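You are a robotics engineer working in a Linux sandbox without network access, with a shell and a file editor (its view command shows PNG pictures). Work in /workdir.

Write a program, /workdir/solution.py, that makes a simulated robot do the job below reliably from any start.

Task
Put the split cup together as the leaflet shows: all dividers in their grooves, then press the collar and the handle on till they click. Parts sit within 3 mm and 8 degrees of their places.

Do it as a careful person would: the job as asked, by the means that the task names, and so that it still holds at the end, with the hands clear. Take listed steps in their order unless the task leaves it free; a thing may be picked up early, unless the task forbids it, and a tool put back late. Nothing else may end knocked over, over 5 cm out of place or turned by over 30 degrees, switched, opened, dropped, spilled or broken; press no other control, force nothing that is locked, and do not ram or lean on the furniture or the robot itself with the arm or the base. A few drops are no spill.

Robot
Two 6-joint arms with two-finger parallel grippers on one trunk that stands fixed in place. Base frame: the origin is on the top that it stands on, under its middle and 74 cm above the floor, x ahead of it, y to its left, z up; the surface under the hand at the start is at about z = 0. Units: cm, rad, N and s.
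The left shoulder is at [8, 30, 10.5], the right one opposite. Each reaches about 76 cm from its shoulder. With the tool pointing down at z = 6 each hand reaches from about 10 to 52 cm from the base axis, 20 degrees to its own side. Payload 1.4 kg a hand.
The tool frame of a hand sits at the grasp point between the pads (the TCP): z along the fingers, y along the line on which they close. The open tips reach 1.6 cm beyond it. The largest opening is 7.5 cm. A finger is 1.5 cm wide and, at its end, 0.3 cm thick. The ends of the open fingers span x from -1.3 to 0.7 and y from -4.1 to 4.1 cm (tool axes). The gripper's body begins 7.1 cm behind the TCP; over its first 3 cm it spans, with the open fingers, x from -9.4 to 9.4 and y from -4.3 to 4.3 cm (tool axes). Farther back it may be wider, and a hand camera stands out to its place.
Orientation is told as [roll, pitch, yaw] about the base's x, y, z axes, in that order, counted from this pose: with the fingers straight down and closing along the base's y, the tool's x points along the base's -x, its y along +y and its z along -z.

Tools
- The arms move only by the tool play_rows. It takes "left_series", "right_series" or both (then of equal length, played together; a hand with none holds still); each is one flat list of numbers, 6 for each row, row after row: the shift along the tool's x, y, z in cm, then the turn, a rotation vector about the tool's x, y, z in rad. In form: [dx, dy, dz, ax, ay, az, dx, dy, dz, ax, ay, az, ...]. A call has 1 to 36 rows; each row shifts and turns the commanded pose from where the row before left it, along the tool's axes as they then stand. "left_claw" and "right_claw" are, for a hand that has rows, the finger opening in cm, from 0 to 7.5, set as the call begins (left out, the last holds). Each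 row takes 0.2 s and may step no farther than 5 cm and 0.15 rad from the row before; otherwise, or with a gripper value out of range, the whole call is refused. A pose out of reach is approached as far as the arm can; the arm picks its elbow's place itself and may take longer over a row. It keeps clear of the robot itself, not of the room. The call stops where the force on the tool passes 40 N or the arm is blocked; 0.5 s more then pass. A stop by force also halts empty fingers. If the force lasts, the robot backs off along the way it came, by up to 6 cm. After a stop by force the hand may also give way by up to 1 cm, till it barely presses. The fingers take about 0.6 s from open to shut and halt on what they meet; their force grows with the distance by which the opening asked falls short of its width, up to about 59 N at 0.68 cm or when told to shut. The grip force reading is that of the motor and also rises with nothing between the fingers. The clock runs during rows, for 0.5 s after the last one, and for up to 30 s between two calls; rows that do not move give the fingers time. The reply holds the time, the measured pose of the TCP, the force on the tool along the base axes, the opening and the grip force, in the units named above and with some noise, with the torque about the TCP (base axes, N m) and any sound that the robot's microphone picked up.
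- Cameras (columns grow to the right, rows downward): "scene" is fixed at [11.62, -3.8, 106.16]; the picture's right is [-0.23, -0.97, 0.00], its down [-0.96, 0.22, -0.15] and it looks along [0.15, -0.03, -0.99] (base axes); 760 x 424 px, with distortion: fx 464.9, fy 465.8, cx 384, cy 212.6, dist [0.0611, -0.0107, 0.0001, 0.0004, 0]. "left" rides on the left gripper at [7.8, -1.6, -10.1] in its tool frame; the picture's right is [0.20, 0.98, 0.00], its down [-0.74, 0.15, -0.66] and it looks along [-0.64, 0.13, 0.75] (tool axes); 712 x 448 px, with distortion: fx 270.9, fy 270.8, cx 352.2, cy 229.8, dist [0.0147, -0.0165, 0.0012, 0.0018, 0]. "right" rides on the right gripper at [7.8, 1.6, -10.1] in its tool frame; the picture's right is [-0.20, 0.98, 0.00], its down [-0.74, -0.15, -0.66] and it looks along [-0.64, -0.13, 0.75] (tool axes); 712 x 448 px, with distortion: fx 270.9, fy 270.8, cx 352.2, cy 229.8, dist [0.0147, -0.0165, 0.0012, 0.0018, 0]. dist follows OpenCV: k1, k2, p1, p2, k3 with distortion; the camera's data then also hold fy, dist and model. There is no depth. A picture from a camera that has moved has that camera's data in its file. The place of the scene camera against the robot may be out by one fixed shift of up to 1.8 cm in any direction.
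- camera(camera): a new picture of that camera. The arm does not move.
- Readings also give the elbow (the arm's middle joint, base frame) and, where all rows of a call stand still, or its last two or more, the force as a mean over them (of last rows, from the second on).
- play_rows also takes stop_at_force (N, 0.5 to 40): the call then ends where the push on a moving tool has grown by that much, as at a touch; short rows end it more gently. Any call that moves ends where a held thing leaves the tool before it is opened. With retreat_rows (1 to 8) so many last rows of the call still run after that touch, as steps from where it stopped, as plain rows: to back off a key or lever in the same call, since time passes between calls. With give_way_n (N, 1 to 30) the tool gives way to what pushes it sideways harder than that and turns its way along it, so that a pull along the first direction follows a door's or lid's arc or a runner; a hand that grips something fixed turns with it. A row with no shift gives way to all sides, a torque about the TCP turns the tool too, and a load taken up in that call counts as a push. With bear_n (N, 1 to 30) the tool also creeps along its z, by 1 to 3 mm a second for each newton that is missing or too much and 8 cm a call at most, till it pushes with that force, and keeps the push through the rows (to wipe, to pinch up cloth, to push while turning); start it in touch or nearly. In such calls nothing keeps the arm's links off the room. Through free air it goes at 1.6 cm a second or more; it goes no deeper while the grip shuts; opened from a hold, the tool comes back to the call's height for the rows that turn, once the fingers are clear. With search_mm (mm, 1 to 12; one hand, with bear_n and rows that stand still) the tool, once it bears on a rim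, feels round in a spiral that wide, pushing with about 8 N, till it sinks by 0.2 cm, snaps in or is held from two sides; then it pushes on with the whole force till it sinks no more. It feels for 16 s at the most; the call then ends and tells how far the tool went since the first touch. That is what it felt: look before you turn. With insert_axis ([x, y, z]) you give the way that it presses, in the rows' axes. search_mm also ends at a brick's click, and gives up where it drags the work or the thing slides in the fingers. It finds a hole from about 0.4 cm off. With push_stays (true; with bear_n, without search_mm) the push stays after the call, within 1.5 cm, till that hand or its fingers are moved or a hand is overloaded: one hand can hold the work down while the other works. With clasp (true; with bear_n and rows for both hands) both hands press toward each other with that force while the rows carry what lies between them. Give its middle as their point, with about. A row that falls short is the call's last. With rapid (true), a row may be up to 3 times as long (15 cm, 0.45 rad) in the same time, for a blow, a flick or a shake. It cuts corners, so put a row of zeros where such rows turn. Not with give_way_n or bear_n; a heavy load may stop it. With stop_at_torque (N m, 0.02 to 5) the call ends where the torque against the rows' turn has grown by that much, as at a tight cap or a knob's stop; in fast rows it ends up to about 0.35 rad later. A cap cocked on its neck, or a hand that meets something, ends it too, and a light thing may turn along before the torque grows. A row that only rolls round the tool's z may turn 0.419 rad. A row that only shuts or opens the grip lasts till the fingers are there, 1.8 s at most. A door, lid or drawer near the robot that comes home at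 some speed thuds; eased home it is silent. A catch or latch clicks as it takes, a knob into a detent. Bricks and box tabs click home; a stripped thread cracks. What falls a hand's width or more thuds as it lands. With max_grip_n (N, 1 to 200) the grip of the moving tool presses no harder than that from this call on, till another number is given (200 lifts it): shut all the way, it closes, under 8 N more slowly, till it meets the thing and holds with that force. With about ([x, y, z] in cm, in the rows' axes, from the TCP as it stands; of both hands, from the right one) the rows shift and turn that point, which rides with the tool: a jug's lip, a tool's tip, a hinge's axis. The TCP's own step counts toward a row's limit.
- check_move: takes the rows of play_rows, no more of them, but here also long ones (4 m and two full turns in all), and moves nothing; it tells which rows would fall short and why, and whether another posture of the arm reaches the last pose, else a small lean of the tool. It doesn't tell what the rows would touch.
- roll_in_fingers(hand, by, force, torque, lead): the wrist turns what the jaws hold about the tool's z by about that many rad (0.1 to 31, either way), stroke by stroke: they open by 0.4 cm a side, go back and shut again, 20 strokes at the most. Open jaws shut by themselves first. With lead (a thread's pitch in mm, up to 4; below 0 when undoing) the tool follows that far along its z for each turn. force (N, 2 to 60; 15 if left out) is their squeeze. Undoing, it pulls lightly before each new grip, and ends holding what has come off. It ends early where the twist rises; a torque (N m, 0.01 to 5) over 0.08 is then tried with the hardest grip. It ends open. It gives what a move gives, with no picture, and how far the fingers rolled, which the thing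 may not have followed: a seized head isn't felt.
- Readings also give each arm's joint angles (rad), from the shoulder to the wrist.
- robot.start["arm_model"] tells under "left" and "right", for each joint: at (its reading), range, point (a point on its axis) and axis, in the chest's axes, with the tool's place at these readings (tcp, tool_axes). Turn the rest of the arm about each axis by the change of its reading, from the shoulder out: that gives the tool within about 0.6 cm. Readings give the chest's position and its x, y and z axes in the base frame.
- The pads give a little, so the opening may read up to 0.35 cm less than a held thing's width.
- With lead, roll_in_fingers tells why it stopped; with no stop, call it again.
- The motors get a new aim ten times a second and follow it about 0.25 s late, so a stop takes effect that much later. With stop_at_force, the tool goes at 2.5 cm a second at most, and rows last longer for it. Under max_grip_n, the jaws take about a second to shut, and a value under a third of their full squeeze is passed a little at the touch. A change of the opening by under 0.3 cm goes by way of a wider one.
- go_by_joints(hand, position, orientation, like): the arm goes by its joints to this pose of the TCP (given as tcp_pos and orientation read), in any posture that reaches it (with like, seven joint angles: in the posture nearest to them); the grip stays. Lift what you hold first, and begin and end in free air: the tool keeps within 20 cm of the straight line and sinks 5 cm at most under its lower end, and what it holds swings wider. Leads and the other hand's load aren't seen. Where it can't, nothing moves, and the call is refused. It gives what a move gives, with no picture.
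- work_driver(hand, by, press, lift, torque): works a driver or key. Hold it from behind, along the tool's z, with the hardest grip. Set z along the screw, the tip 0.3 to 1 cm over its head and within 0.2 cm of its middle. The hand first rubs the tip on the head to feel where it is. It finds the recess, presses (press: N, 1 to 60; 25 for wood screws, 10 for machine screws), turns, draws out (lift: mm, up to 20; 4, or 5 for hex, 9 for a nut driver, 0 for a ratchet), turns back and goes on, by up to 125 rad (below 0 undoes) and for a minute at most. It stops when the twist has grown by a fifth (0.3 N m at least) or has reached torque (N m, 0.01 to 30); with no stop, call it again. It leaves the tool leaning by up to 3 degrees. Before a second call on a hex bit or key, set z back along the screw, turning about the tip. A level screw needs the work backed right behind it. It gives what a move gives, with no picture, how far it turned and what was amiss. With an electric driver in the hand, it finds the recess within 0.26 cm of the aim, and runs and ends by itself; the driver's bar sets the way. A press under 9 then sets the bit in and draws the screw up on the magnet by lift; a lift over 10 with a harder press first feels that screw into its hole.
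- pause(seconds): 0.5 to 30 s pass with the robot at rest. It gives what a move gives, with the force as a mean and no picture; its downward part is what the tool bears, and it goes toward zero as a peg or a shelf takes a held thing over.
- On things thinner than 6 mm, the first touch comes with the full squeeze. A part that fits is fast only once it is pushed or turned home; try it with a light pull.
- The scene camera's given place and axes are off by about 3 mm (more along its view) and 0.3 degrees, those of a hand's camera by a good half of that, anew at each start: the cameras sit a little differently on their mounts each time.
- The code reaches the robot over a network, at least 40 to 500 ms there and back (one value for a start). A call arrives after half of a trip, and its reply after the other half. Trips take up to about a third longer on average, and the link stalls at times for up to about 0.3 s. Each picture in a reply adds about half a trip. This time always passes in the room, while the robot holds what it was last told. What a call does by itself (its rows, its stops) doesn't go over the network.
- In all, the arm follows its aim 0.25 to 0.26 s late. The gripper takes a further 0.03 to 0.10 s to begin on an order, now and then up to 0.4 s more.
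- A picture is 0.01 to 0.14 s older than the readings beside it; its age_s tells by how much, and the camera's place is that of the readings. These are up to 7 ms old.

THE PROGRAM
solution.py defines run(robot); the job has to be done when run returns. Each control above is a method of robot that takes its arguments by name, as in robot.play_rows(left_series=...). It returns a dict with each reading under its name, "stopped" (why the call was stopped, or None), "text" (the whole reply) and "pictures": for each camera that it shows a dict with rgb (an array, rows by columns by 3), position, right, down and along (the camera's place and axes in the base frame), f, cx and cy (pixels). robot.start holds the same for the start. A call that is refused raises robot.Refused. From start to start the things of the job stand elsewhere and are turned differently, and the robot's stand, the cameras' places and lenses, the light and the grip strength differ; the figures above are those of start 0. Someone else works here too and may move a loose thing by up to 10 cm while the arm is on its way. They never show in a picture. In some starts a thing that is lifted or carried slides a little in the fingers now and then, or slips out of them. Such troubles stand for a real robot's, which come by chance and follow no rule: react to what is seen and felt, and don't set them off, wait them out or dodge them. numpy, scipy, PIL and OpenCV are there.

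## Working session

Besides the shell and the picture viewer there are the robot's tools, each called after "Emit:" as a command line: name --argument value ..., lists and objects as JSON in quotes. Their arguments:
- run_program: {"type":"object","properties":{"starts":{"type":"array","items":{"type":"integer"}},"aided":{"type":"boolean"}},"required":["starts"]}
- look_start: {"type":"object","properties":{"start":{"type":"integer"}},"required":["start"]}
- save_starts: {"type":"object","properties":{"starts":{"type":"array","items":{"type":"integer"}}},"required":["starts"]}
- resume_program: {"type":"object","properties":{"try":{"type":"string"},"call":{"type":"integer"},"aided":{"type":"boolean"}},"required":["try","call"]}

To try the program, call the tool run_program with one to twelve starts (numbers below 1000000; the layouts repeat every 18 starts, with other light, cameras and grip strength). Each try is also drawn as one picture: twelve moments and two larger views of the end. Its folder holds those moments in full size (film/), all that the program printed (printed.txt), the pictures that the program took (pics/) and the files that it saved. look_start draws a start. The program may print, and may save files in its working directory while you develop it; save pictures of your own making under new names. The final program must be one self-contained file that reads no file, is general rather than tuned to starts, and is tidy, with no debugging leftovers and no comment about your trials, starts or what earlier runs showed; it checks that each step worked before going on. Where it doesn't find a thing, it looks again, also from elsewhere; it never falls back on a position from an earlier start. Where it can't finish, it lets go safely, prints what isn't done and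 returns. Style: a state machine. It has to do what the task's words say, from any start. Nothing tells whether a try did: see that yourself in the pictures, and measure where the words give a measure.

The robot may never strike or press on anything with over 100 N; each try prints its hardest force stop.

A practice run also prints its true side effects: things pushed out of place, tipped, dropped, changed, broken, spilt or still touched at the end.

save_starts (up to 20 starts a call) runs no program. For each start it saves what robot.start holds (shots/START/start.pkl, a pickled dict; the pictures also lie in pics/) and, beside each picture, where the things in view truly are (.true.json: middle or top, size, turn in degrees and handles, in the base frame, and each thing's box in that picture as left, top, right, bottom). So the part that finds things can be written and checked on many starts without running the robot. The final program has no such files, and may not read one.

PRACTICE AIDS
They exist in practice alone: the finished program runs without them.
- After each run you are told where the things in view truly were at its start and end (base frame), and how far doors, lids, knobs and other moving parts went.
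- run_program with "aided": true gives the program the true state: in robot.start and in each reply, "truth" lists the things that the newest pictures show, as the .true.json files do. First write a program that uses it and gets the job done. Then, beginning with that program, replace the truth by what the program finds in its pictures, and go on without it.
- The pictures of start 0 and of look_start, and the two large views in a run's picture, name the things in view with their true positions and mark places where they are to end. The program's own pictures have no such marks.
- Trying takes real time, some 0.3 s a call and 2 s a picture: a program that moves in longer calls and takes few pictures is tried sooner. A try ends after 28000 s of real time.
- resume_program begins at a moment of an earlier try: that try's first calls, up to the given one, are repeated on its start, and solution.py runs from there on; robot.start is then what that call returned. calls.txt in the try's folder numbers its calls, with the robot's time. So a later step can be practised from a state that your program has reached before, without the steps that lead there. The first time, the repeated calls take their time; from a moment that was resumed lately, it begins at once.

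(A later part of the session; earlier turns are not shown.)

```bash
cd /workdir; cat src/f_cell.py
```

```text
# ---------------------------------------------------------------- the work cell

class Trouble(Exception):
    """A step did not work out; the state machine takes stock and tries again."""


FIT_NOISE = spread(0.015, 0.0015)
NO_SLACK = np.zeros((6, 6))
HINT, GOOD_FIT, SURE_FIT, FEWEST_EDGES = 0.27, 0.42, 0.72, 50
PARKED = np.array([0.2, -0.25, -0.1, -0.3, 0, 0])
FLAT, LEANING = 0.015, 0.25
VIEW_AXES = np.array([tool_axes(radians(heading), radians(tilt), radians(roll))
                      for heading in range(-180, 180, 15) for tilt in (-5, 8, 20, 32, 45, 58)
                      for roll in (0, 30, -30, 60, -60, 90, -90)])


@dataclass
class Find:
    """A pose at which a search has seen a thing, where its middle is, and by how much it may lean."""
    merit: float
    pose: np.ndarray
    place: np.ndarray
    lean: float


def shortest_route(lengths, free):
    """The nodes after node 0 on the shortest route to node 1 whose legs are all free, or None."""
    passed = set()
    while True:
        distances, before = dijkstra(lengths, indices=0, return_predecessors=True)
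        if np.isinf(distances[1]):
            return None
        route = [1]
        while route[0]:
            route.insert(0, before[route[0]])
        for a, b in sorted(zip(route, route[1:]), key=min):
            if (a, b) not in passed and not free(a, b):
                lengths[a, b] = lengths[b, a] = np.inf
                break
            passed.add((a, b))
        else:
            return route[1:]


class SceneCamera:
    name = "scene"

    def __init__(self, robot, belief):
        self.robot, self.belief, self.frame = robot, belief, None
        self.slot = belief.new_slot([1.0] * 3 + [0.006] * 3)

    def picture(self):
        view = View(self.robot.camera(camera="scene")["pictures"]["scene"], self)
        self.frame = view.frame
        return view

    def camera(self):
        return self.belief.guess(self.frame, self.slot)


class Cell:
    """What is known of the things and the arms, and the ways to look at them and move among them."""

    def __init__(self, robot):
        self.belief = belief = Belief()
        self.arms = self.left, self.right = Arm(robot, "left", belief), Arm(robot, "right", belief)
        self.scene = SceneCamera(robot, belief)
        self.board, self.cup = Thing(belief, "board"), Thing(belief, "cup", CUP)
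        self.parts = [Thing(belief, *step) for step in STEPS]
        self.seated = []

    def other(self, arm):
        return self.right if arm is self.left else self.left

    @property
    def clicks(self):
        return self.left.clicks + self.right.clicks

    def fixtures(self):
        if not self.board.known:
            return [(POLE, HERE), (UNSURVEYED, HERE)]
        T = self.board.pose
        on_board = [(BOARD, HERE), (LEAFLET, HERE), *FITTINGS]
        return [(TABLE, HERE), (POLE, HERE)] + [(solid, T @ place) for solid, place in on_board]

    def things(self, *but):
        return [(thing.kind.solid, thing.pose) for thing in [self.cup, *self.parts] if thing.known and thing not in but]

    def obstacles(self, arm, *but):
        return self.fixtures() + self.things(arm.load, *but) + self.other(arm).bodies()

    def seats(self, part):
        seat = self.cup.pose @ part.seat
        return [seat] if part.kind.twin is None else [seat, seat @ part.kind.twin]

    def on_board(self, point, margin=0.0):
        place = apply(inv(self.board.pose), point)[:2]
        return np.all((place > BOARD.low[:2] - margin) & (place < BOARD.high[:2] + margin))

    # -- seeing

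    def _built_in(self, thing):
        """The parts that are fitted as one with the cup, once they hide much of it."""
        return self.seated if thing is self.cup and len(self.seated) >= 4 else []

    def _members(self, thing):
        members = [(thing.kind.solid, HERE)] + [(NEST, HERE)] * (thing is self.cup)
        return members + [(part.kind.solid, part.seat) for part in self._built_in(thing)]

    def _landmarks(self, thing):
        """What a search goes by: for the cup, also the dividers in their holders."""
        standing = [part for part in self.parts if thing is self.cup and part.holder is not None]
        return self._members(thing) + [(part.kind.solid, part.holder) for part in standing]

    def _in_the_way(self, eye, thing, grow=0.06):
        """What may hide the thing, in the camera's frame."""
        solids = [(solid, T, grow) for solid, T in self.things(thing, *self._built_in(thing))]
        if self.board.known:
            solids += [(solid, T, 0.05) for solid, T in self.fixtures()[3:]]
            if thing.kind.solid.shade == "dark":
                solids.append((BOARD, self.board.pose, 0.25))
        solids += [(solid, T, 0.3 + grow) for arm in self.arms if arm is not eye for solid, T in arm.bodies()]
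        back = inv(eye.camera().pose)
        return [(solid, back @ T, by) for solid, T, by in solids]

    def _fit(self, thing, view):
        """Fits a thing where it is believed to be; a good fit goes into the belief."""
        guess = view.eye.camera().inverse() @ thing.guess()
        cov, ray = self.belief.spread_of(guess) + FIT_NOISE, inv(guess.pose)[:3, 3] - thing.kind.solid.middle
        cov[:3, :3] += np.outer(ray, ray) * thing.kind.depth_doubt ** 2
        fit = view.locate(self._members(thing), guess.pose, cov, self._in_the_way(view.eye, thing))
        DBG_fit(self, view.eye, view, thing, guess, fit, GOOD_FIT)  #DBG
        good = fit.merit >= GOOD_FIT and (thing is not self.cup or fit.count >= FEWEST_EDGES)
        if good:
            self.belief.absorb(guess, cov, fit)
        return good, fit.merit, fit.count

    def sight(self, thing, *views, slacks=(NO_SLACK,)):
        """Measures a thing in pictures from which nothing has moved since; False if it is not seen in any.

        `slacks` are ever wider covariances by which it may have moved. A wider one is taken only
        if all the pictures together fit clearly better with it.
        """
        before, best = self.belief.save(), (-np.inf, False, None)
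        for rank, slack in enumerate(slacks):
            for order in [views, views[::-1]][:len(views) if rank else 1]:
                self.belief.restore(before)
                thing.loosen(slack)
                DBG_hold()  #DBG
                good, merits, counts = zip(*(self._fit(thing, view) for view in order))
                edges = sum(counts) + 1
                score = np.dot(merits, counts) / edges - rank * (0.03 + 2 / edges)
                DBG_release(score > best[0] and (any(good) or not rank), rank, score)  #DBG
                if score > best[0] and (any(good) or not rank):
                    best = score, any(good), self.belief.save()
            if best[0] > SURE_FIT:
                break
        DBG_flush()  #DBG
        self.belief.restore(best[2] if best[1] else before)
        return best[1]

    def look(self, eye, *things):
        """One picture; gives those of the things that were seen where they are believed to be."""
        view = eye.picture()
        return [thing for thing in things if thing.known and self.sight(thing, view)]

    def lying(self, thing, T, shift, turn, lean):
        """The covariance of a thing that lies at about this pose."""
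        middle = pose(apply(T, thing.kind.solid.middle))
        return carry_spread(spread([shift, shift, 0.03 + 3 * lean], [lean, lean, turn]), middle, T)

    def lay(self, thing, T, shift=1.0, turn=0.1, lean=FLAT):
        """Believes that the thing lies at about this pose; the cup also tells where the board is."""
        if thing is self.cup:
            level = pose((*T[:2, 3], BOARD_TOP), rz(yaw_of(T)))
            self.board.put(None, level, spread([shift, shift, 0.03], [0.002, 0.002, turn]))
            self.cup.put(self.board, HERE, spread([0.06, 0.06, 0.01], [0.002, 0.002, 0.01]))
        else:
            thing.put(self.board, inv(self.board.pose) @ T, self.lying(thing, T, shift, turn, lean))

    def _seeds(self, thing, view, near):
        """Places where the thing's middle may be, each with the level that it would rest on.

        They are patches of its colour, or for the cup all that both arms reach.
        """
        frame, solid = view.eye.camera().pose, thing.kind.solid
        if thing is self.cup:
            seeds = np.array([(x, y, 5.0) for x in range(23, 42, 6) for y in range(-21, 16, 5)])
            return [(seed, BOARD_TOP) for seed in seeds[view.open_to_view(apply(inv(frame), seeds))]]
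        xs, ys = np.meshgrid(np.arange(10, 56, 0.5), np.arange(-54, 44, 0.5))
        heights = np.full_like(xs, BOARD_TOP + 0.6 * min(solid.high - solid.low))
        grid = apply(inv(frame), np.stack([xs, ys, heights], axis=-1))
        seeds = apply(frame, view.blobs(solid.shade, grid, solid.radius, self._in_the_way(view.eye, thing, 0.5), 12))
        seeds = [seed for seed in seeds if seed[0] > 13 and (thing.astray or self.on_board(seed, 3.0))
                 and (view.eye is self.scene or norm(seed - frame[:3, 3]) < 45)]
        seeds = seeds[:4] if near is None else [near] + [seed for seed in seeds if norm(seed - near) < 13][:2]
        rim = apply(self.cup.pose, CUP.solid.high * Z)
        on_cup = thing.astray and near is not None and norm((near - rim)[:2]) < 7
        return [(seed, BOARD_TOP * self.on_board(seed)) for seed in seeds] + [(rim, rim[2])] * bool(on_cup)

    def _candidates(self, thing, view, near):
        """Resting poses whose outlines suit the picture, the best first, each with the weight of such a rest."""
        kind, frame = thing.kind, view.eye.camera().pose
        back = inv(frame)

        def on_ray(T, point):
            """T, moved at its height till its middle is seen where this point is."""
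            middle, eye = apply(T, kind.solid.middle), frame[:3, 3]
            return shifted(T, eye + (point - eye) * (middle[2] - eye[2]) / min(point[2] - eye[2], -1) - middle)

        def slide(weight, T, by, members=self._members(thing)):
            reach = by * view.focal[0] / max(apply(back @ T, kind.solid.middle)[2], 5)
            score, found = view.slide(members, back @ T, reach, scale=2 + int(reach > 40))
            return score * weight, weight, on_ray(T, apply(frame @ found, kind.solid.middle))

        slid = [slide(1.0, self.board.pose @ holder, 1.0) for holder in HOLDERS if thing.holder is not None]
        slid += [slide(1.0 if rank < 2 else 0.92, on_ray(kind.resting(rz(yaw) @ rest, 0, 0, level), seed), 2 + 0.25 * kind.solid.radius)
                 for seed, level in self._seeds(thing, view, near)
                 for rank, rest in enumerate(kind.rests[:None if thing.astray else kind.usual])
                 for yaw in np.arange(0, 2 * pi, pi / 12)]
        slid = [max((slide(weight, kind.turned(T, turn), 1.0, self._landmarks(thing)) for turn in (-0.09, 0, 0.09)), key=by_score)
                for _, weight, T in sorted(slid, key=by_score, reverse=True)[:40]]
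        candidates = []
        for _, weight, T in sorted(slid, key=by_score, reverse=True):
            if not any(kind.alike(T, other, 0.4, 0.06) for _, other in candidates):
                candidates.append((weight, T))
        return candidates

    def search(self, thing, view, near=None):
        """Searches the picture, or its part near a place, for a loose thing; the best find at each place."""
        thing.forget()
        kind, camera, others = thing.kind, view.eye.camera(), self._in_the_way(view.eye, thing)
        taken = self.things() + self.fixtures()[3:] * self.board.known
        candidates = self._candidates(thing, view, near)
        flat = ((weight, T, FLAT) for weight, T in candidates
                if any(gap([(kind.solid, shifted(T, 0.8 * way))], taken, 0.0) > -0.3 for way in (0 * X, X, -X, Y, -Y)))
        leaning = [(0.88 * weight, T, LEANING) for weight, T in candidates[:8 * thing.astray]]
        finds = []
        for weight, T, lean in [*islice(flat, 10), *leaning]:
            cov = self.lying(thing, T, 0.6, 0.12, lean) + carry_spread(self.belief.spread_of(camera), camera.pose, T)
            fit = view.locate(self._landmarks(thing), inv(camera.pose) @ T, cov, others)
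            in_sight = view.open_to_view(apply(fit.pose, kind.solid.points), others).mean()
            merit, seen = weight * fit.merit * min(1.0, 1.5 * in_sight), camera.pose @ fit.pose
            if merit > HINT and view.has_shade(kind.solid, fit.pose, others):
                place = apply(seen, kind.solid.middle)
                resting = kind.turned(T, rotvec(seen[:3, :3] @ T[:3, :3].T)[2])
                resting[:2, 3] += (place - apply(T, kind.solid.middle))[:2]
                finds.append(Find(merit, resting if lean == FLAT else seen, place, lean))
        finds.sort(key=lambda find: -find.merit)
        finds = [find for k, find in enumerate(finds) if all(norm(find.place - other.place) > 5 for other in finds[:k])]
        DBG_search(self, view.eye, view, thing, finds)  #DBG
        return finds

    # -- moving

    def clearance(self, arm, q, obstacles, opening=None, enough=3.0):
        bodies = arm.bodies(q, opening)
        load = [(arm.load.kind.solid, bodies[2][1] @ arm.load.local)] if arm.load else []
        return min(gap(bodies + load, obstacles, enough), gap(bodies[:4] + load, bodies[-1:], enough))

    def displaced(self, arm, q, by):
        """The joints for the tool, or the foot of its load, shifted so; the hand leans where its joints require it."""
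        T, pivot, offsets = arm.tool_at(q), np.zeros(3), arm.belief.mean[arm.offsets]
        if arm.load:
            corners = apply(arm.load.local, arm.load.kind.solid.corners)
            heights = apply(T, corners)[:, 2]
            pivot = corners[heights < heights.min() + 1].mean(0)

        def miss(joints):
            U = arm.tool_at(joints)
            return np.r_[apply(U, pivot) - apply(T, pivot) - by, 4 * rotvec(U[:3, :3] @ T[:3, :3].T)]

        bounds = [within_limits(limit, JOINT_ROOM) + offsets for limit in (JOINT_LOW, JOINT_HIGH)]
        return least_squares(miss, np.clip(q, *bounds), bounds=bounds, xtol=1e-3, max_nfev=12).x

    def way(self, arm, goal, opening=None):
        """Joint stops that lead to the goal clear of everything, or None.

        The stops are chosen from poses above and behind the way's two ends, and from random high ones.
        """
        start, obstacles = arm.joints, self.obstacles(arm)
        ends = [(arm.tool_at(q)[:3, 3], self.clearance(arm, q, obstacles, opening)) for q in (start, goal)]
        if ends[1][1] < 0 or arm.room(arm.tool_at(goal)) < 0:
            return None

        def clear(q, wanted):
            """The pose keeps the wanted clearance, or near the way's two ends about what they have."""
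            tip = arm.tool_at(q)[:3, 3]
            need = min(wanted, *(room - 0.15 + 0.3 * max(norm((tip - at)[:2]), norm(tip - at) - 5) for at, room in ends))
            return need <= -0.3 or self.clearance(arm, q, obstacles, opening, need + 0.01) >= need

        def free(a, b, wanted):
            count = int(np.abs(b - a) @ JOINT_REACH / 2.5) + 2
            return all(clear(a + (b - a) * k / count, wanted) for k in sorted(range(1, count), key=lambda k: -(k & -k)))

        if free(start, goal, 2.5):
            return [goal]
        stops = [self.displaced(arm, q, distance * direction) for q in (start, goal)
                 for direction in (Z, -arm.tool_at(q)[:3, 2]) for distance in (2, 4.5, 7.5, 11)]
        for wanted, more in ((2.5, 8), (1.0, 12), (1.0, 30)):
            for _ in range(more):
                middle = start + (goal - start) * DICE.uniform()
                middle[1:4] += (PARKED - middle)[1:4] * DICE.uniform(0.3, 1)
                stops.append(within_limits(middle + DICE.normal(0, 0.01 * more + 0.1, 6), JOINT_ROOM))
            nodes = np.array([start, goal] + [q for q in stops if clear(q, wanted)])
            route = shortest_route(norm((nodes[:, None] - nodes) * JOINT_REACH, axis=2) + 2,
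                                   lambda a, b: free(nodes[a], nodes[b], wanted))
            if route:
                return list(nodes[route])
        return None

    def reach(self, arm, goal, opening=None):
        """Goes to these joint angles, anew from where the arm falls short. Gives False if there is no way."""
        for _ in range(3):
            stops = self.way(arm, goal, opening)
            if stops is None or arm.travel(stops, opening):
                return stops is not None
            if arm.reply["stopped"]:
                raise Trouble(f"the {arm.name} arm was stopped on its way")
        return False

    def move(self, arm, goal, opening=None):
        """Goes to these joint angles; the other arm makes way if it must."""
        if not (self.reach(arm, goal, opening) or (self.park(self.other(arm)) and self.reach(arm, goal, opening))):
            raise Trouble(f"the {arm.name} arm found no free way")

    def park(self, arm):
        """Takes an empty hand up and aside; True if it has gone there."""
        goal = PARKED * [np.sign(arm.shoulder[1]), 1, 1, 1, 1, 1]
        return not arm.load and norm(goal - arm.joints) > 0.2 and self.reach(arm, goal)

    def has_room(self, arm, T):
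        """Whether the arm reaches this tool pose, and all of it behind the fingers fits there."""
        bulk = arm.bodies(joints_for(arm.shoulder, T))[2:]
        return arm.room(T) > 0 and gap(bulk, self.obstacles(arm), 0.0) > -0.25

    def vantages(self, arm, target, wishes, distance, subject=(), avoid=(), margin=2.0, size=1.5):
        """Joint angles from which the arm's camera sees the target, the best first.

        `wishes` are the directions to look along. The `subject` things do not count as being in the way
        of the target and what lies within `size` of it.
        """
        eye = arm.mount[:3, 3]
        poses, costs = [], []
        for slant, extra in ((0.33, 0.0), (0.5, 0.15)):
            directions = VIEW_AXES @ unit(np.array([-slant, -0.05 * eye[1], 1]))
            off = np.arccos(np.clip(directions @ unit(np.array(wishes, float)).T, -1, 1)).min(1)
            for stretch in (1.0, 1.15, 1.35, 1.6):
                stack = np.tile(HERE, (len(VIEW_AXES), 1, 1))
                stack[:, :3, :3], stack[:, :3, 3] = VIEW_AXES, target - stretch * distance * directions - VIEW_AXES @ eye
                poses.append(stack)
                costs.append(off + extra + 0.8 * (stretch - 1))
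        poses, costs = np.vstack(poses), np.concatenate(costs)
        keep = (arm.room(poses) > 1.5 * JOINT_ROOM) & (poses[:, 2, 3] > (7.0 if self.board.known else 19.0))
        poses, joints = poses[keep], joints_for(arm.shoulder, poses[keep])
        costs = costs[keep] + 0.06 * norm(joints - arm.joints, axis=1)
        order = np.argsort(costs)[:3000]
        poses, joints = poses[order], joints[order]
        obstacles = self.obstacles(arm) + list(avoid)
        screens = self.things(arm.load, *subject) + self.other(arm).bodies() + list(avoid)
        eyes = poses[:, :3, :3] @ eye + poses[:, :3, 3]
        hidden = [sum(solid.hides(apply(inv(T), target + size * off), apply(inv(T), eyes)) for solid, T in screens) > 0
                  for off in (0 * X, X, -X, Y, -Y)]
        outline = np.vstack([apply(T, solid.corners) for solid, T in arm.hand(HERE, 7.5)[2:]] + [(0, 0, 1.6)])
        outlines = outline @ poses[:, :3, :3].transpose(0, 2, 1) + poses[:, None, :3, 3]
        for k in np.flatnonzero((np.mean(hidden, axis=0) < 0.3) & clear_of(outlines, obstacles, margin))[:300]:
            if self.clearance(arm, joints[k], obstacles, 7.5, margin) >= margin:
                yield joints[k]

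    def watch(self, arm, target, wishes, distance, **options):
        """Brings an empty hand's camera to bear on the target. Gives False if it cannot."""
        vantages = self.vantages(arm, np.array(target, float), wishes, distance, **options)
        return any(self.reach(arm, q, 7.5) for q in islice(vantages, 6))
```

```bash
cd /workdir; sed -n 1,300p src/h_job.py
```

```text
# ---------------------------------------------------------------- the job

MOST_SETBACKS = 9
NUDGED = (spread(0.03, 0.005), spread(0.5, 0.1))
WIGGLES = (0, 0, 1, 0, 1.3, 1, 0, 1.3)
CLOSE_VIEWS = ((0.7, 0.55), (-0.7, 0.55), (0, 0.2))
OVERVIEWS = (("right", (32, -8, 3), (0.4, 0.45, -0.8)), ("right", (33, -26, 2), (0.5, 0.0, -0.85)),
             ("left", (34, 8, 3), (0.0, -0.6, -0.8)), ("right", (42, -12, 2), (0.5, 0.4, -0.8)),
             ("left", (33, 24, 2), (0.5, 0.0, -0.85)), ("right", (24, -38, 2), (0.1, -0.5, -0.85)))


class Job:
    """The state machine. Each state does one step, checks it, and gives the next state."""

    def __init__(self, robot):
        self.robot, self.cell = robot, Cell(robot)
        self.part = self.plan = self.arm = None
        self.shunned = []
        self.setbacks = self.tries = self.presses = self.clicks = 0

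    def run(self, state):
        while state:
            DBG("STATE", state.__name__, self.part and self.part.name)  #DBG
            DBG_snap(self, state)  #DBG
            try:
                state = state()
            except (Trouble, self.robot.Refused) as trouble:
                DBG("TROUBLE", trouble)  #DBG
                print(f"{state.__name__}: {trouble}")
                self.setbacks += 1
                if state in (self.give_up, self.finish):
                    state = self.finish if state == self.give_up else self.report
                else:
                    state = self.recover if self.setbacks <= MOST_SETBACKS else self.give_up

    # -- finding the cup and the parts

    def _overviews(self):
        """Takes one picture after another of the places where the work can be."""
        cell = self.cell
        for side, target, wish in OVERVIEWS:
            arm = getattr(cell, side)
            cell.park(cell.other(arm))
            if cell.watch(arm, target, [wish], 27):
                yield arm.picture()

    def survey(self):
        cell = self.cell
        for arm in cell.arms:
            cell.park(arm)
        for view in self._overviews():
            finds = [find for find in cell.search(cell.cup, view) if find.merit > 0.5]
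            if any(self._lay_out(view, find.pose @ pose(R=rz(turn))) for find in finds for turn in (0, pi)):
                if self._calibrate(view.eye) and self._calibrate(cell.other(view.eye)):
                    return self.choose
            for thing in (*cell.parts, cell.cup, cell.board):
                thing.forget()
        raise Trouble("the cup is not to be seen")

    def _lay_out(self, view, T):
        """Supposes that the cup stands at this pose; True if the dividers are then seen in their holders."""
        cell = self.cell
        cell.lay(cell.cup, T, 3.0, 0.15)
        standing = [part for part in cell.parts if part.holder is not None]
        for part in standing:
            part.put(cell.board, part.holder, spread([0.15, 0.05, 0.03], [0.02, 0.005, 0.015]))
        return cell.sight(cell.cup, view) and sum(cell.sight(part, view) for part in standing) >= 2

    def _calibrate(self, arm):
        """Looks at the cup from several sides, which tells the errors of the arm's readings."""
        cell, toward = self.cell, -np.sign(arm.shoulder[1])
        cell.park(cell.other(arm))
        seen = 0
        for wish, distance in (((0.1, 0.6 * toward, -0.8), 27), ((0.65, 0.3 * toward, -0.7), 22), ((-0.2, 0.6 * toward, -0.75), 22)):
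            if cell.watch(arm, apply(cell.cup.pose, (0, 0, 5)), [wish], distance, subject=[cell.cup], margin=4.0):
                seen += cell.cup in cell.look(arm, cell.cup, *cell.parts)
        return seen >= 2

    def choose(self):
        cell = self.cell
        left = [part for part in cell.parts if part not in cell.seated]
        if not left:
            return self.finish
        self.part, self.shunned, self.setbacks, self.presses, self.clicks = left[0], [], 0, 0, cell.clicks
        return self.make_plan if self.part.known and cell.seated else self.find

    def _look_closely(self, part, place):
        """Searches for the part around this place, from one side after another; True if two views agree on it."""
        cell, standpoints, good, misses = self.cell, [], [], 0
        for arm, (side, slant) in product(sorted(cell.arms, key=lambda arm: norm(place - arm.shoulder)), CLOSE_VIEWS):
            wish = rz(side) @ (slant * unit((place - arm.shoulder) * [1, 1, 0]) - 0.8 * Z)
            cell.park(cell.other(arm))
            if not cell.watch(arm, place, [wish], 19, size=2.5):
                continue
            standpoints.append(arm.camera().pose[:3, 3])
            if any(norm(standpoints[-1] - earlier) < 2.5 for earlier in standpoints[:-1]):
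                continue
            view = arm.picture()
            cell.sight(cell.cup, view)
            find = next(iter(cell.search(part, view, place)), None)
            if find and find.merit > GOOD_FIT:
                if any(find.merit + other.merit > 0.95 and part.kind.alike(find.pose, other.pose, 2.0, 0.3) for other in good):
                    cell.lay(part, find.pose, lean=find.lean)
                    if cell.sight(part, view):
                        return True
                    part.forget()
                good.append(find)
            else:
                misses += 1
            if misses > 1 + bool(good):
                break
            place = find.place if find else place
        return False

    def _hunt(self, part):
        """Looks for a part where it was last, then in one picture after another; True if it is found."""
        cell, tried = self.cell, []

        def pictures():
            for arm in cell.arms:
                cell.park(arm)
            yield cell.scene.picture()
            yield from self._overviews()

        if part.last_seen is not None:
            x, y, _ = apply(part.last_seen, part.kind.solid.middle)
            if self._look_closely(part, np.array([x, y, BOARD_TOP + 1])):
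                return True
        for view in pictures():
            cell.sight(cell.cup, view)
            for find in cell.search(part, view)[:2]:
                if all(norm(find.place - other.place) > 3 or find.merit > other.merit + 0.08 for other in tried):
                    if self._look_closely(part, find.place):
                        return True
                    tried.append(find)
        return False

    def find(self):
        """Finds the part, and the other loose ones, which may be in the way."""
        for part in self.cell.parts:
            if not part.known and not self._hunt(part) and part is self.part:
                part.forget(astray=True)
                raise Trouble(f"the {part.name} is not to be seen")
        DBG([(part.name, apply(part.pose, part.kind.solid.middle)) for part in self.cell.parts[4:] if part.known])  #DBG
        return self.make_plan

    def make_plan(self):
        held = self.part.parent in self.cell.arms
        planners = (Planner(self.cell, self.part, self.shunned, room) for room in (JOINT_ROOM, JOINT_ROOM / 2))
        self.plan = next(filter(None, (each.plan_from_hand(self.arm) if held else each.plan() for each in planners)), None)
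        DBG_plan(self.plan)  #DBG
        if self.plan is None and held:
            return self.put_aside
        if self.plan is None:
            self.part.forget()
            raise Trouble(f"no grip takes the {self.part.name} to its seat")
        return self._carry_on() if held else self.pick

    def _carry_on(self):
        if self.plan.spot is not None:
            return self.set_down
        return self.bring if self.plan.meeting is None else self.hand_over

    # -- gripping and letting go

    def _need_room(self, arm, T):
        if not self.cell.has_room(arm, T):
            raise Trouble(f"the {arm.name} hand has no room where it should go")

    def _go(self, arm, T, step=1.5):
        self._need_room(arm, T)
        if not arm.go(T, step):
            raise Trouble(f"the {arm.name} hand was stopped")

    def _settle(self, arm, goal, within=0.12):
        """Brings the tool to a pose as nearly as its joints allow."""
        for _ in range(4):
            self._go(arm, goal)
            miss = twist_between(arm.pose, goal)
            if norm(miss[:3]) < within and norm(miss[3:]) < 0.02:
                break

    def _sink(self, arm, *depths):
        """Moves the aim straight down through these depths, also in touch; False if the arm is stopped."""
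        return arm.steer([np.r_[-depth * arm.pose[2, :3], 0, 0, 0] for depth in depths])

    def _see_lying(self, view):
        """Measures a part that lies still, but may have been pushed a little."""
        cell, part = self.cell, self.part
        cell.sight(cell.cup, view)
        slacks = [cell.lying(part, part.pose, shift, turn, lean) for shift, turn, lean in ((0.03, 0.005, 0.003), (0.6, 0.12, 0.03))]
        return cell.sight(part, view, slacks=slacks)

    def _approach(self, arm, grip, way, distances):
        """Closes in on the part along `way`, with a look before each step; it stays off while the part surprises."""
        cell, part = self.cell, self.part
        step = 0
        for _ in range(len(distances) + 4):
            expected = inv(arm.pose) @ part.pose @ grip.tool
            if part.parent in cell.arms:
                self._see_load(arm)
            elif not self._see_lying(arm.picture()):
                part.forget()
                raise Trouble(f"the {part.name} is no longer where it was")
            T = part.pose @ grip.tool
            if step and norm(T[:3, 3] - (arm.pose @ expected)[:3, 3]) > 0.6:
                step -= 1
            self._need_room(arm, T)
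            self._settle(arm, shifted(T, -distances[step] * way))
            step += 1
            if step == len(distances):
                return
        raise Trouble(f"the {part.name} does not keep still")

    def _grasp(self, arm, grip):
        """Shuts the fingers, which draw the part between them into line."""
        part = self.part
        off = twist_between(arm.pose, part.pose @ grip.tool) * [1, 0, 1, 0, 1, 0]
        arm.set_fingers(0)
        DBG_arm(arm, "grasped", off)  #DBG
        if not arm.grips(grip):
            self.shunned.append(grip.number)
            arm.set_fingers(grip.opening)
            raise Trouble(f"the fingers did not shut on the {part.name} as they should")
        cov = carry_spread(spread([0.15, 0.08, 0.15], [0.02, 0.04, 0.02]), grip.tool, HERE)
        part.put(arm, nudge(HERE, off) @ inv(grip.tool), cov)
        arm.load, arm.grip, self.arm = part, grip, arm

    def _holding(self, *helpers):
        """Measures how the part sits in the fingers, where it may have slid; False if it is not seen there."""
        cell, part, arm = self.cell, self.part, self.arm
        slides = [carry_spread(spread([slide, 0.01, slide], [0.004, turn, 0.004]), arm.grip.tool, HERE)
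                  for slide, turn in ((0.03, 0.006), (0.35, 0.1), (0.7, 0.35))]
        views = [eye.picture() for eye in (arm, *helpers)]
        for view in views:
            cell.sight(cell.cup, view)
        return cell.sight(part, *views, slacks=slides) and arm.grips(arm.grip)

    def _see_load(self, *helpers):
        if not self._holding(*helpers):
            raise Trouble(f"the {self.part.name} is not in the hand as it should be")

    def _let_go(self, parent):
        """Eases the push, opens the fingers a little and lifts them clear."""
        arm, part, T = self.arm, self.part, self.part.pose
        if arm.lag[2] < -0.5:
            self._sink(arm, arm.lag[2] + 0.3, arm.lag[2] + 0.3)
        arm.set_fingers(min(7.5, arm.grip.width + 0.6))
        part.put(parent, inv(parent.pose) @ T, spread(0.2, 0.03))
        arm.load = None
        arm.go(shifted(arm.pose, 3.5 * Z))

    def _above(self, hold):
        """Brings the open hand over its grip on the part."""
        arm, T = hold.arm, self.part.pose @ hold.grip.tool
        self.cell.park(self.cell.other(arm))
        self.cell.move(arm, self.cell.displaced(arm, joints_for(arm.shoulder, T), 4.5 * Z), hold.grip.opening)

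    def pick(self):
        arm, grip = self.plan.pick.arm, self.plan.pick.grip
        self._above(self.plan.pick)
        self._approach(arm, grip, -Z, (2.3, 0.0))
        self._grasp(arm, grip)
        self._go(arm, shifted(arm.pose, 2.5 * Z), 0.8)
        DBG_arm(arm, "lifted")  #DBG
        self._see_load()
        return self._carry_on()

    def _lay_down(self, spot):
        """Lowers the part, from just over this pose, onto the board and lets go."""
        self._settle(self.arm, shifted(spot @ inv(self.part.local), 0.6 * Z), 0.2)
        self._sink(self.arm, 0.3, 0.6, 0.9, 1.1, 1.1)
        DBG_arm(self.arm, "set down", twist_between(spot, self.part.pose))  #DBG
        self._let_go(self.cell.board)

    def set_down(self):
        """Lays the part down where another grip can take it to its seat."""
        cell, arm, part, spot = self.cell, self.arm, self.part, self.plan.spot
        cell.move(arm, joints_for(arm.shoulder, shifted(spot @ self.plan.pick.grip.tool, 2.5 * Z)))
        self._see_load()
        self._lay_down(spot)
        cell.lay(part, spot, 0.4, 0.06)
        if not self._see_lying(arm.picture()):
            part.forget()
            return self.find
        return self.make_plan

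    def put_aside(self):
        """Lays the part down on a free place, however it is held."""
        cell, arm, part = self.cell, self.arm, self.part
        for spot in Planner(cell, part).low_spots(arm):
            stops = cell.way(arm, joints_for(arm.shoulder, shifted(spot @ inv(part.local), 2.5 * Z)))
            if stops is not None and arm.travel(stops):
                self._lay_down(spot)
                part.forget(astray=True)
                return self.find
        raise Trouble(f"there is no place to lay the {part.name} down")

    def hand_over(self):
        cell, part, giver, taker, grip = self.cell, self.part, self.arm, self.plan.seat.arm, self.plan.seat.grip
```

```bash
cd /workdir; sed -n 301,600p src/h_job.py
```

```text
        cell.move(giver, joints_for(giver.shoulder, self.plan.meeting @ self.plan.pick.grip.tool))
        self._see_load()
        T = part.pose @ grip.tool
        self._need_room(taker, T)
        cell.move(taker, joints_for(taker.shoulder, T @ pose(-4 * Z)), grip.opening)
        self._approach(taker, grip, T[:3, 2], (2.5, 1.5, 0.0))
        self._grasp(taker, grip)
        giver.set_fingers(giver.grip.opening)
        giver.load = None
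        self._go(giver, giver.pose @ pose(-4 * Z))
        self._see_load()
        cell.park(giver)
        return self.bring

    # -- putting a part in

    def _target(self, height):
        """The part's pose at this height over its seat."""
        seat = min(self.cell.seats(self.part), key=lambda T: norm(twist_between(T, self.plan.seat.place)[3:]))
        return seat @ pose(height * Z)

    def _tool_for(self, height):
        return self._target(height) @ inv(self.part.local)

    def _miss(self, height=0.0):
        """How the part is off that pose; the shift is that of its leading point."""
        lead = pose(self.part.kind.lead)
        return twist_between(self._target(height) @ lead, self.part.pose @ lead)

    def _watch_entry(self):
        """Has the other hand's camera watch the place where the part meets the cup."""
        cell, part, arm = self.cell, self.part, self.arm
        helper, entry = cell.other(arm), part.kind.entry
        target = apply(self._target(entry), part.kind.lead)
        avoid = arm.bodies(joints_for(arm.shoulder, self._tool_for(0)))[:5]
        sides = [cell.cup.pose[:3, :3] @ (-0.25, y, -0.5) for y in (0.8, -0.8)]
        raised = [(part.kind.solid, self._target(entry + 0.4))]
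        if not (part.kind is HANDLE and cell.watch(helper, target, sides, 18, avoid=avoid + raised, size=0.6)):
            wish = (0.55, -0.5 * np.sign(helper.shoulder[1]), -0.65)
            cell.watch(helper, target, [wish], 20, subject=[cell.cup, *cell.parts], avoid=avoid)
        DBG("helper", helper.pose[:3, 3], unit(target - helper.camera().pose[:3, 3]), norm(target - helper.camera().pose[:3, 3]))  #DBG

    def bring(self):
        cell, part, arm = self.cell, self.part, self.arm
        cell.park(cell.other(arm))
        self._need_room(arm, self._tool_for(0))
        cell.move(arm, joints_for(arm.shoulder, self._tool_for(part.kind.entry + HOVER)))
        self._watch_entry()
        self._see_load(cell.other(arm))
        DBG_miss(self, "arrived", part.kind.entry + HOVER)  #DBG
        self._line_up(part.kind.entry + 0.9, 1)
        self.tries = 0
        return self.align

    def _see_both(self):
        """Measures the part against the cup, with both hands' cameras."""
        cell = self.cell
        self._see_load(cell.other(self.arm))
        doubt = cell.belief.spread_of(cell.cup.guess().inverse() @ self.part.guess())
        if np.trace(doubt[:3, :3]) > 0.4 ** 2:
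            raise Trouble("the cup is not seen where it stood")

    def _line_up(self, height, looks):
        """Steers the part to this height over its seat until the cameras find it within its tolerance."""
        arm, tolerance = self.arm, np.array(self.part.kind.tolerance)
        for _ in range(looks):
            self._need_room(arm, self._tool_for(0))
            for _ in range(4):
                self._go(arm, self._tool_for(height))
                if np.all(np.abs(self._miss(height)) < tolerance):
                    break
            self._see_both()
            DBG_miss(self, "lined", height)  #DBG
            if np.all(np.abs(self._miss(height)) < 1.3 * tolerance):
                break

    def align(self):
        if self.tries == len(WIGGLES):
            self.shunned.append(self.arm.grip.number)
            raise Trouble(f"the {self.part.name} does not go in")
        self._line_up(self.part.kind.entry + 0.35, 3)
        return self.engage

    def _wiggle(self, size, depth):
        """Twists that swing the part's leading point from the wrist while they sink by `depth`."""
        to_tool = adjoint(inv(self.arm.pose) @ self.part.pose @ pose(self.part.kind.lead))
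        k = np.arange(1, 33)[:, None]
        swings = size * np.array(self.part.kind.wiggle) * np.sin(k * [3 * pi / 16, pi / 4])
        return [to_tool @ [x, y, -depth * n / 32, -y / 22, x / 22, 0] for n, (x, y) in enumerate(swings, 1)]

    def engage(self):
        """Lowers the part lightly onto its entry, and sees whether it sinks in."""
        arm, entry, size = self.arm, self.part.kind.entry, WIGGLES[self.tries]
        self.tries += 1
        depth = self._miss(entry)[2] + 0.55
        if not (arm.steer(self._wiggle(size, depth)) if size else self._sink(arm, *np.array([1, 2, 3, 4, 4]) * depth / 4)):
            raise Trouble(f"the {arm.name} hand was stopped")
        DBG_arm(arm, "pushed", size, self._miss(entry)[:3])  #DBG
        self.cell.cup.loosen(spread([0.03, 0.03, 0.005], 0.003))
        self._see_both()
        DBG_miss(self, "engaged", entry)  #DBG
        return self.lower if self._miss(entry)[2] < -0.17 else self.draw_back

    def draw_back(self):
        """Lifts a part that has caught on an edge."""
        rise = 0.6 - self._miss(self.part.kind.entry)[2] - min(self.arm.lag[2], 0)
        self._sink(self.arm, -rise / 2, -rise, -rise)
        self._see_load(self.cell.other(self.arm))
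        return self.align

    @property
    def _clicked(self):
        return self.cell.clicks > self.clicks

    def lower(self):
        """Slides the part home; one that is to click is pushed on till it does."""
        arm, part = self.arm, self.part
        while (height := self._miss()[2]) > 1.0:
            goal = max(height - (0.8 if height > part.kind.entry - 0.6 else 2.0), 0.3)
            self._go(arm, self._tool_for(goal), 0.7)
            DBG_arm(arm, "lowered", self._miss()[:3])  #DBG
            if self._miss()[2] > (height + goal) / 2:
                DBG("blocked")  #DBG
                return self.draw_back
        depth = height + 0.4
        self._sink(arm, depth / 2, depth, depth)
        DBG_arm(arm, "home", self._miss()[:3])  #DBG
        for _ in range(3):
            if part.kind.pressing and not self._clicked and self._miss()[2] < 0.5:
                self._sink(arm, 0.25, 0.5, 0.5, 0.5)
                DBG_arm(arm, "harder", self._miss()[:3])  #DBG
        if not self._clicked:
            self._see_load(self.cell.other(arm))
            DBG_miss(self, "home", 0)  #DBG
            if self._miss()[2] > 0.55:
                return self.draw_back
        self._let_go(self.cell.cup)
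        return self.check

    def check(self):
        """Measures where the part has come to sit; the collar and the handle must have clicked."""
        cell, part = self.cell, self.part
        views = [arm.picture() for arm in cell.arms]
        for view in views:
            cell.sight(cell.cup, view)
        seen = cell.sight(part, *views, slacks=NUDGED)
        DBG_miss(self, "checked", 0)  #DBG
        DBG(DBG_truth(part.name.split()[-1]))  #DBG
        miss = self._miss()
        aside, above, turn = norm(miss[:2]), miss[2], norm(miss[3:])
        if not self._clicked:
            if not seen:
                part.forget(astray=True)
                raise Trouble(f"the {part.name} is not at its seat")
            if part.kind.pressing and aside < 0.5 and above < 0.8 and turn < 0.2 and self.presses < 3:
                return self.press
            if part.kind.pressing or aside > 0.3 or above > 0.3 or turn > 0.12:
                self.presses = 0
                raise Trouble(f"the {part.name} does not sit right")
        part.put(cell.cup, part.seat, spread(0.03, 0.005))
        cell.seated.append(part)
        return self.choose

    def press(self):
        """Presses on the part with the fingertips, harder and harder, till it clicks."""
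        self.presses += 1
        hold = Planner(self.cell, self.part, self.shunned).pressing()
        if hold is None:
            raise Trouble(f"no hand can press the {self.part.name}")
        DBG_plan(Plan(hold, 0))  #DBG
        arm, going = hold.arm, True
        self.shunned.append(hold.grip.number)
        self._above(hold)
        self._approach(arm, hold.grip, -Z, (1.5, 0.2))
        while going and not self._clicked and arm.lag[2] > -self.presses:
            going = self._sink(arm, 0.25, 0.5, 0.5, 0.5)
            DBG_arm(arm, "pressed", twist_between(self.part.pose @ hold.grip.tool, arm.pose)[:3])  #DBG
            going &= twist_between(self.part.pose, arm.pose @ inv(hold.grip.tool))[2] > -1.0
        push = min(arm.lag[2], 0)
        self._sink(arm, push / 2, push, push - 1.5, push - 3.0)
        return self.check

    # -- when things go wrong, and the end

    def recover(self):
        """Takes stock after a step has failed."""
        cell, part, arm = self.cell, self.part, self.arm
        if part is None:
            for thing in (*cell.parts, cell.cup, cell.board):
                thing.forget()
            return self.survey
        if self.plan:
            self.shunned += [hold.grip.number for hold in (self.plan.pick, self.plan.seat) if hold and self.setbacks > 1]
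        for hand in cell.arms:
            if not hand.load and cell.clearance(hand, hand.joints, cell.obstacles(hand)) < 1.0:
                hand.go(hand.pose @ pose(-3 * Z))
        if part.parent in cell.arms:
            arm.set_fingers(0)
            if arm.opening < 0.09:
                arm.load = None
                return self.lost
        cell.sight(cell.cup, *(hand.picture() for hand in cell.arms), slacks=(NO_SLACK, NUDGED[1]))
        if part.parent in cell.arms:
            return self.inspect
        return self.make_plan if part.known else self.find

    def lost(self):
        """The part has slipped out of the fingers; over the cup it may have fallen into its place."""
        cell, part, arm = self.cell, self.part, self.arm
        seat = min(cell.seats(part), key=lambda T: norm(twist_between(T, part.pose)[3:]))
        off = twist_between(seat, part.pose)
        part.forget(astray=True)
        arm.go(shifted(arm.pose, 2 * Z))
        if self.plan.seat is None or norm(off[:2]) > 1.5 or norm(off[3:]) > 0.3:
            return self.find
        part.put(cell.cup, inv(cell.cup.pose) @ seat, spread(0.2, 0.03))
        return self.check

    def inspect(self):
        """Lifts the held part clear, and has both cameras tell how it sits in the fingers.

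        After every third setback it is laid down to be found afresh.
        """
        cell, part, arm = self.cell, self.part, self.arm
        helper = cell.other(arm)
        for rise in np.arange(0, 10, 0.5):
            if gap([(part.kind.solid, shifted(part.pose, rise * Z))], cell.fixtures() + cell.things(part), 1.2) > 1.1:
                break
        if rise:
            arm.go(shifted(arm.pose, (rise - min(arm.lag[2], 0)) * Z), 0.7)
        sides = [sign * arm.pose[:3, 1] - 0.4 * Z for sign in (1, -1)]
        cell.watch(helper, apply(part.pose, part.kind.solid.middle), sides, 20)
        return self.make_plan if self._holding(helper) and self.setbacks % 3 else self.put_aside

    def give_up(self):
        """Lays what is still held on a free place or, failing that, lowers it where it is and lets go."""
        arm = self.arm
        try:
            if arm and arm.load:
                self.put_aside()
        finally:
            if arm and arm.load:
                height = apply(self.part.pose, self.part.kind.solid.corners)[:, 2].min() - BOARD_TOP
                while height > 0 and arm.lag[2] > -1.0 and self._sink(arm, 0.25, 0.5, 0.5):
                    height -= 0.5
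                self._let_go(self.cell.board)
        return self.finish

    def finish(self):
        """Takes the hands clear of the work."""
        for arm in self.cell.arms:
            self.cell.park(arm)
        return self.report

    def report(self):
        left = [part.name for part in self.cell.parts if part not in self.cell.seated]
        print("Not done: " + ", ".join(left) if left else "The cup is put together.")


def run(robot):
    robot = DBG_Robot(robot)  #DBG
    try:  #DBG
        if SNAP:  #DBG
            job, state = DBG_restore(robot, zlib.decompress(base64.b64decode(SNAP)))  #DBG
            exec(PATCH, globals(), {"job": job})  #DBG
        else:  #DBG
            job = Job(robot)  #DBG
            state = job.survey  #DBG
        job.run(state)  #DBG
    finally:  #DBG
        robot.dump()  #DBG
    return  #DBG
    job = Job(robot)
    job.run(job.survey)
```

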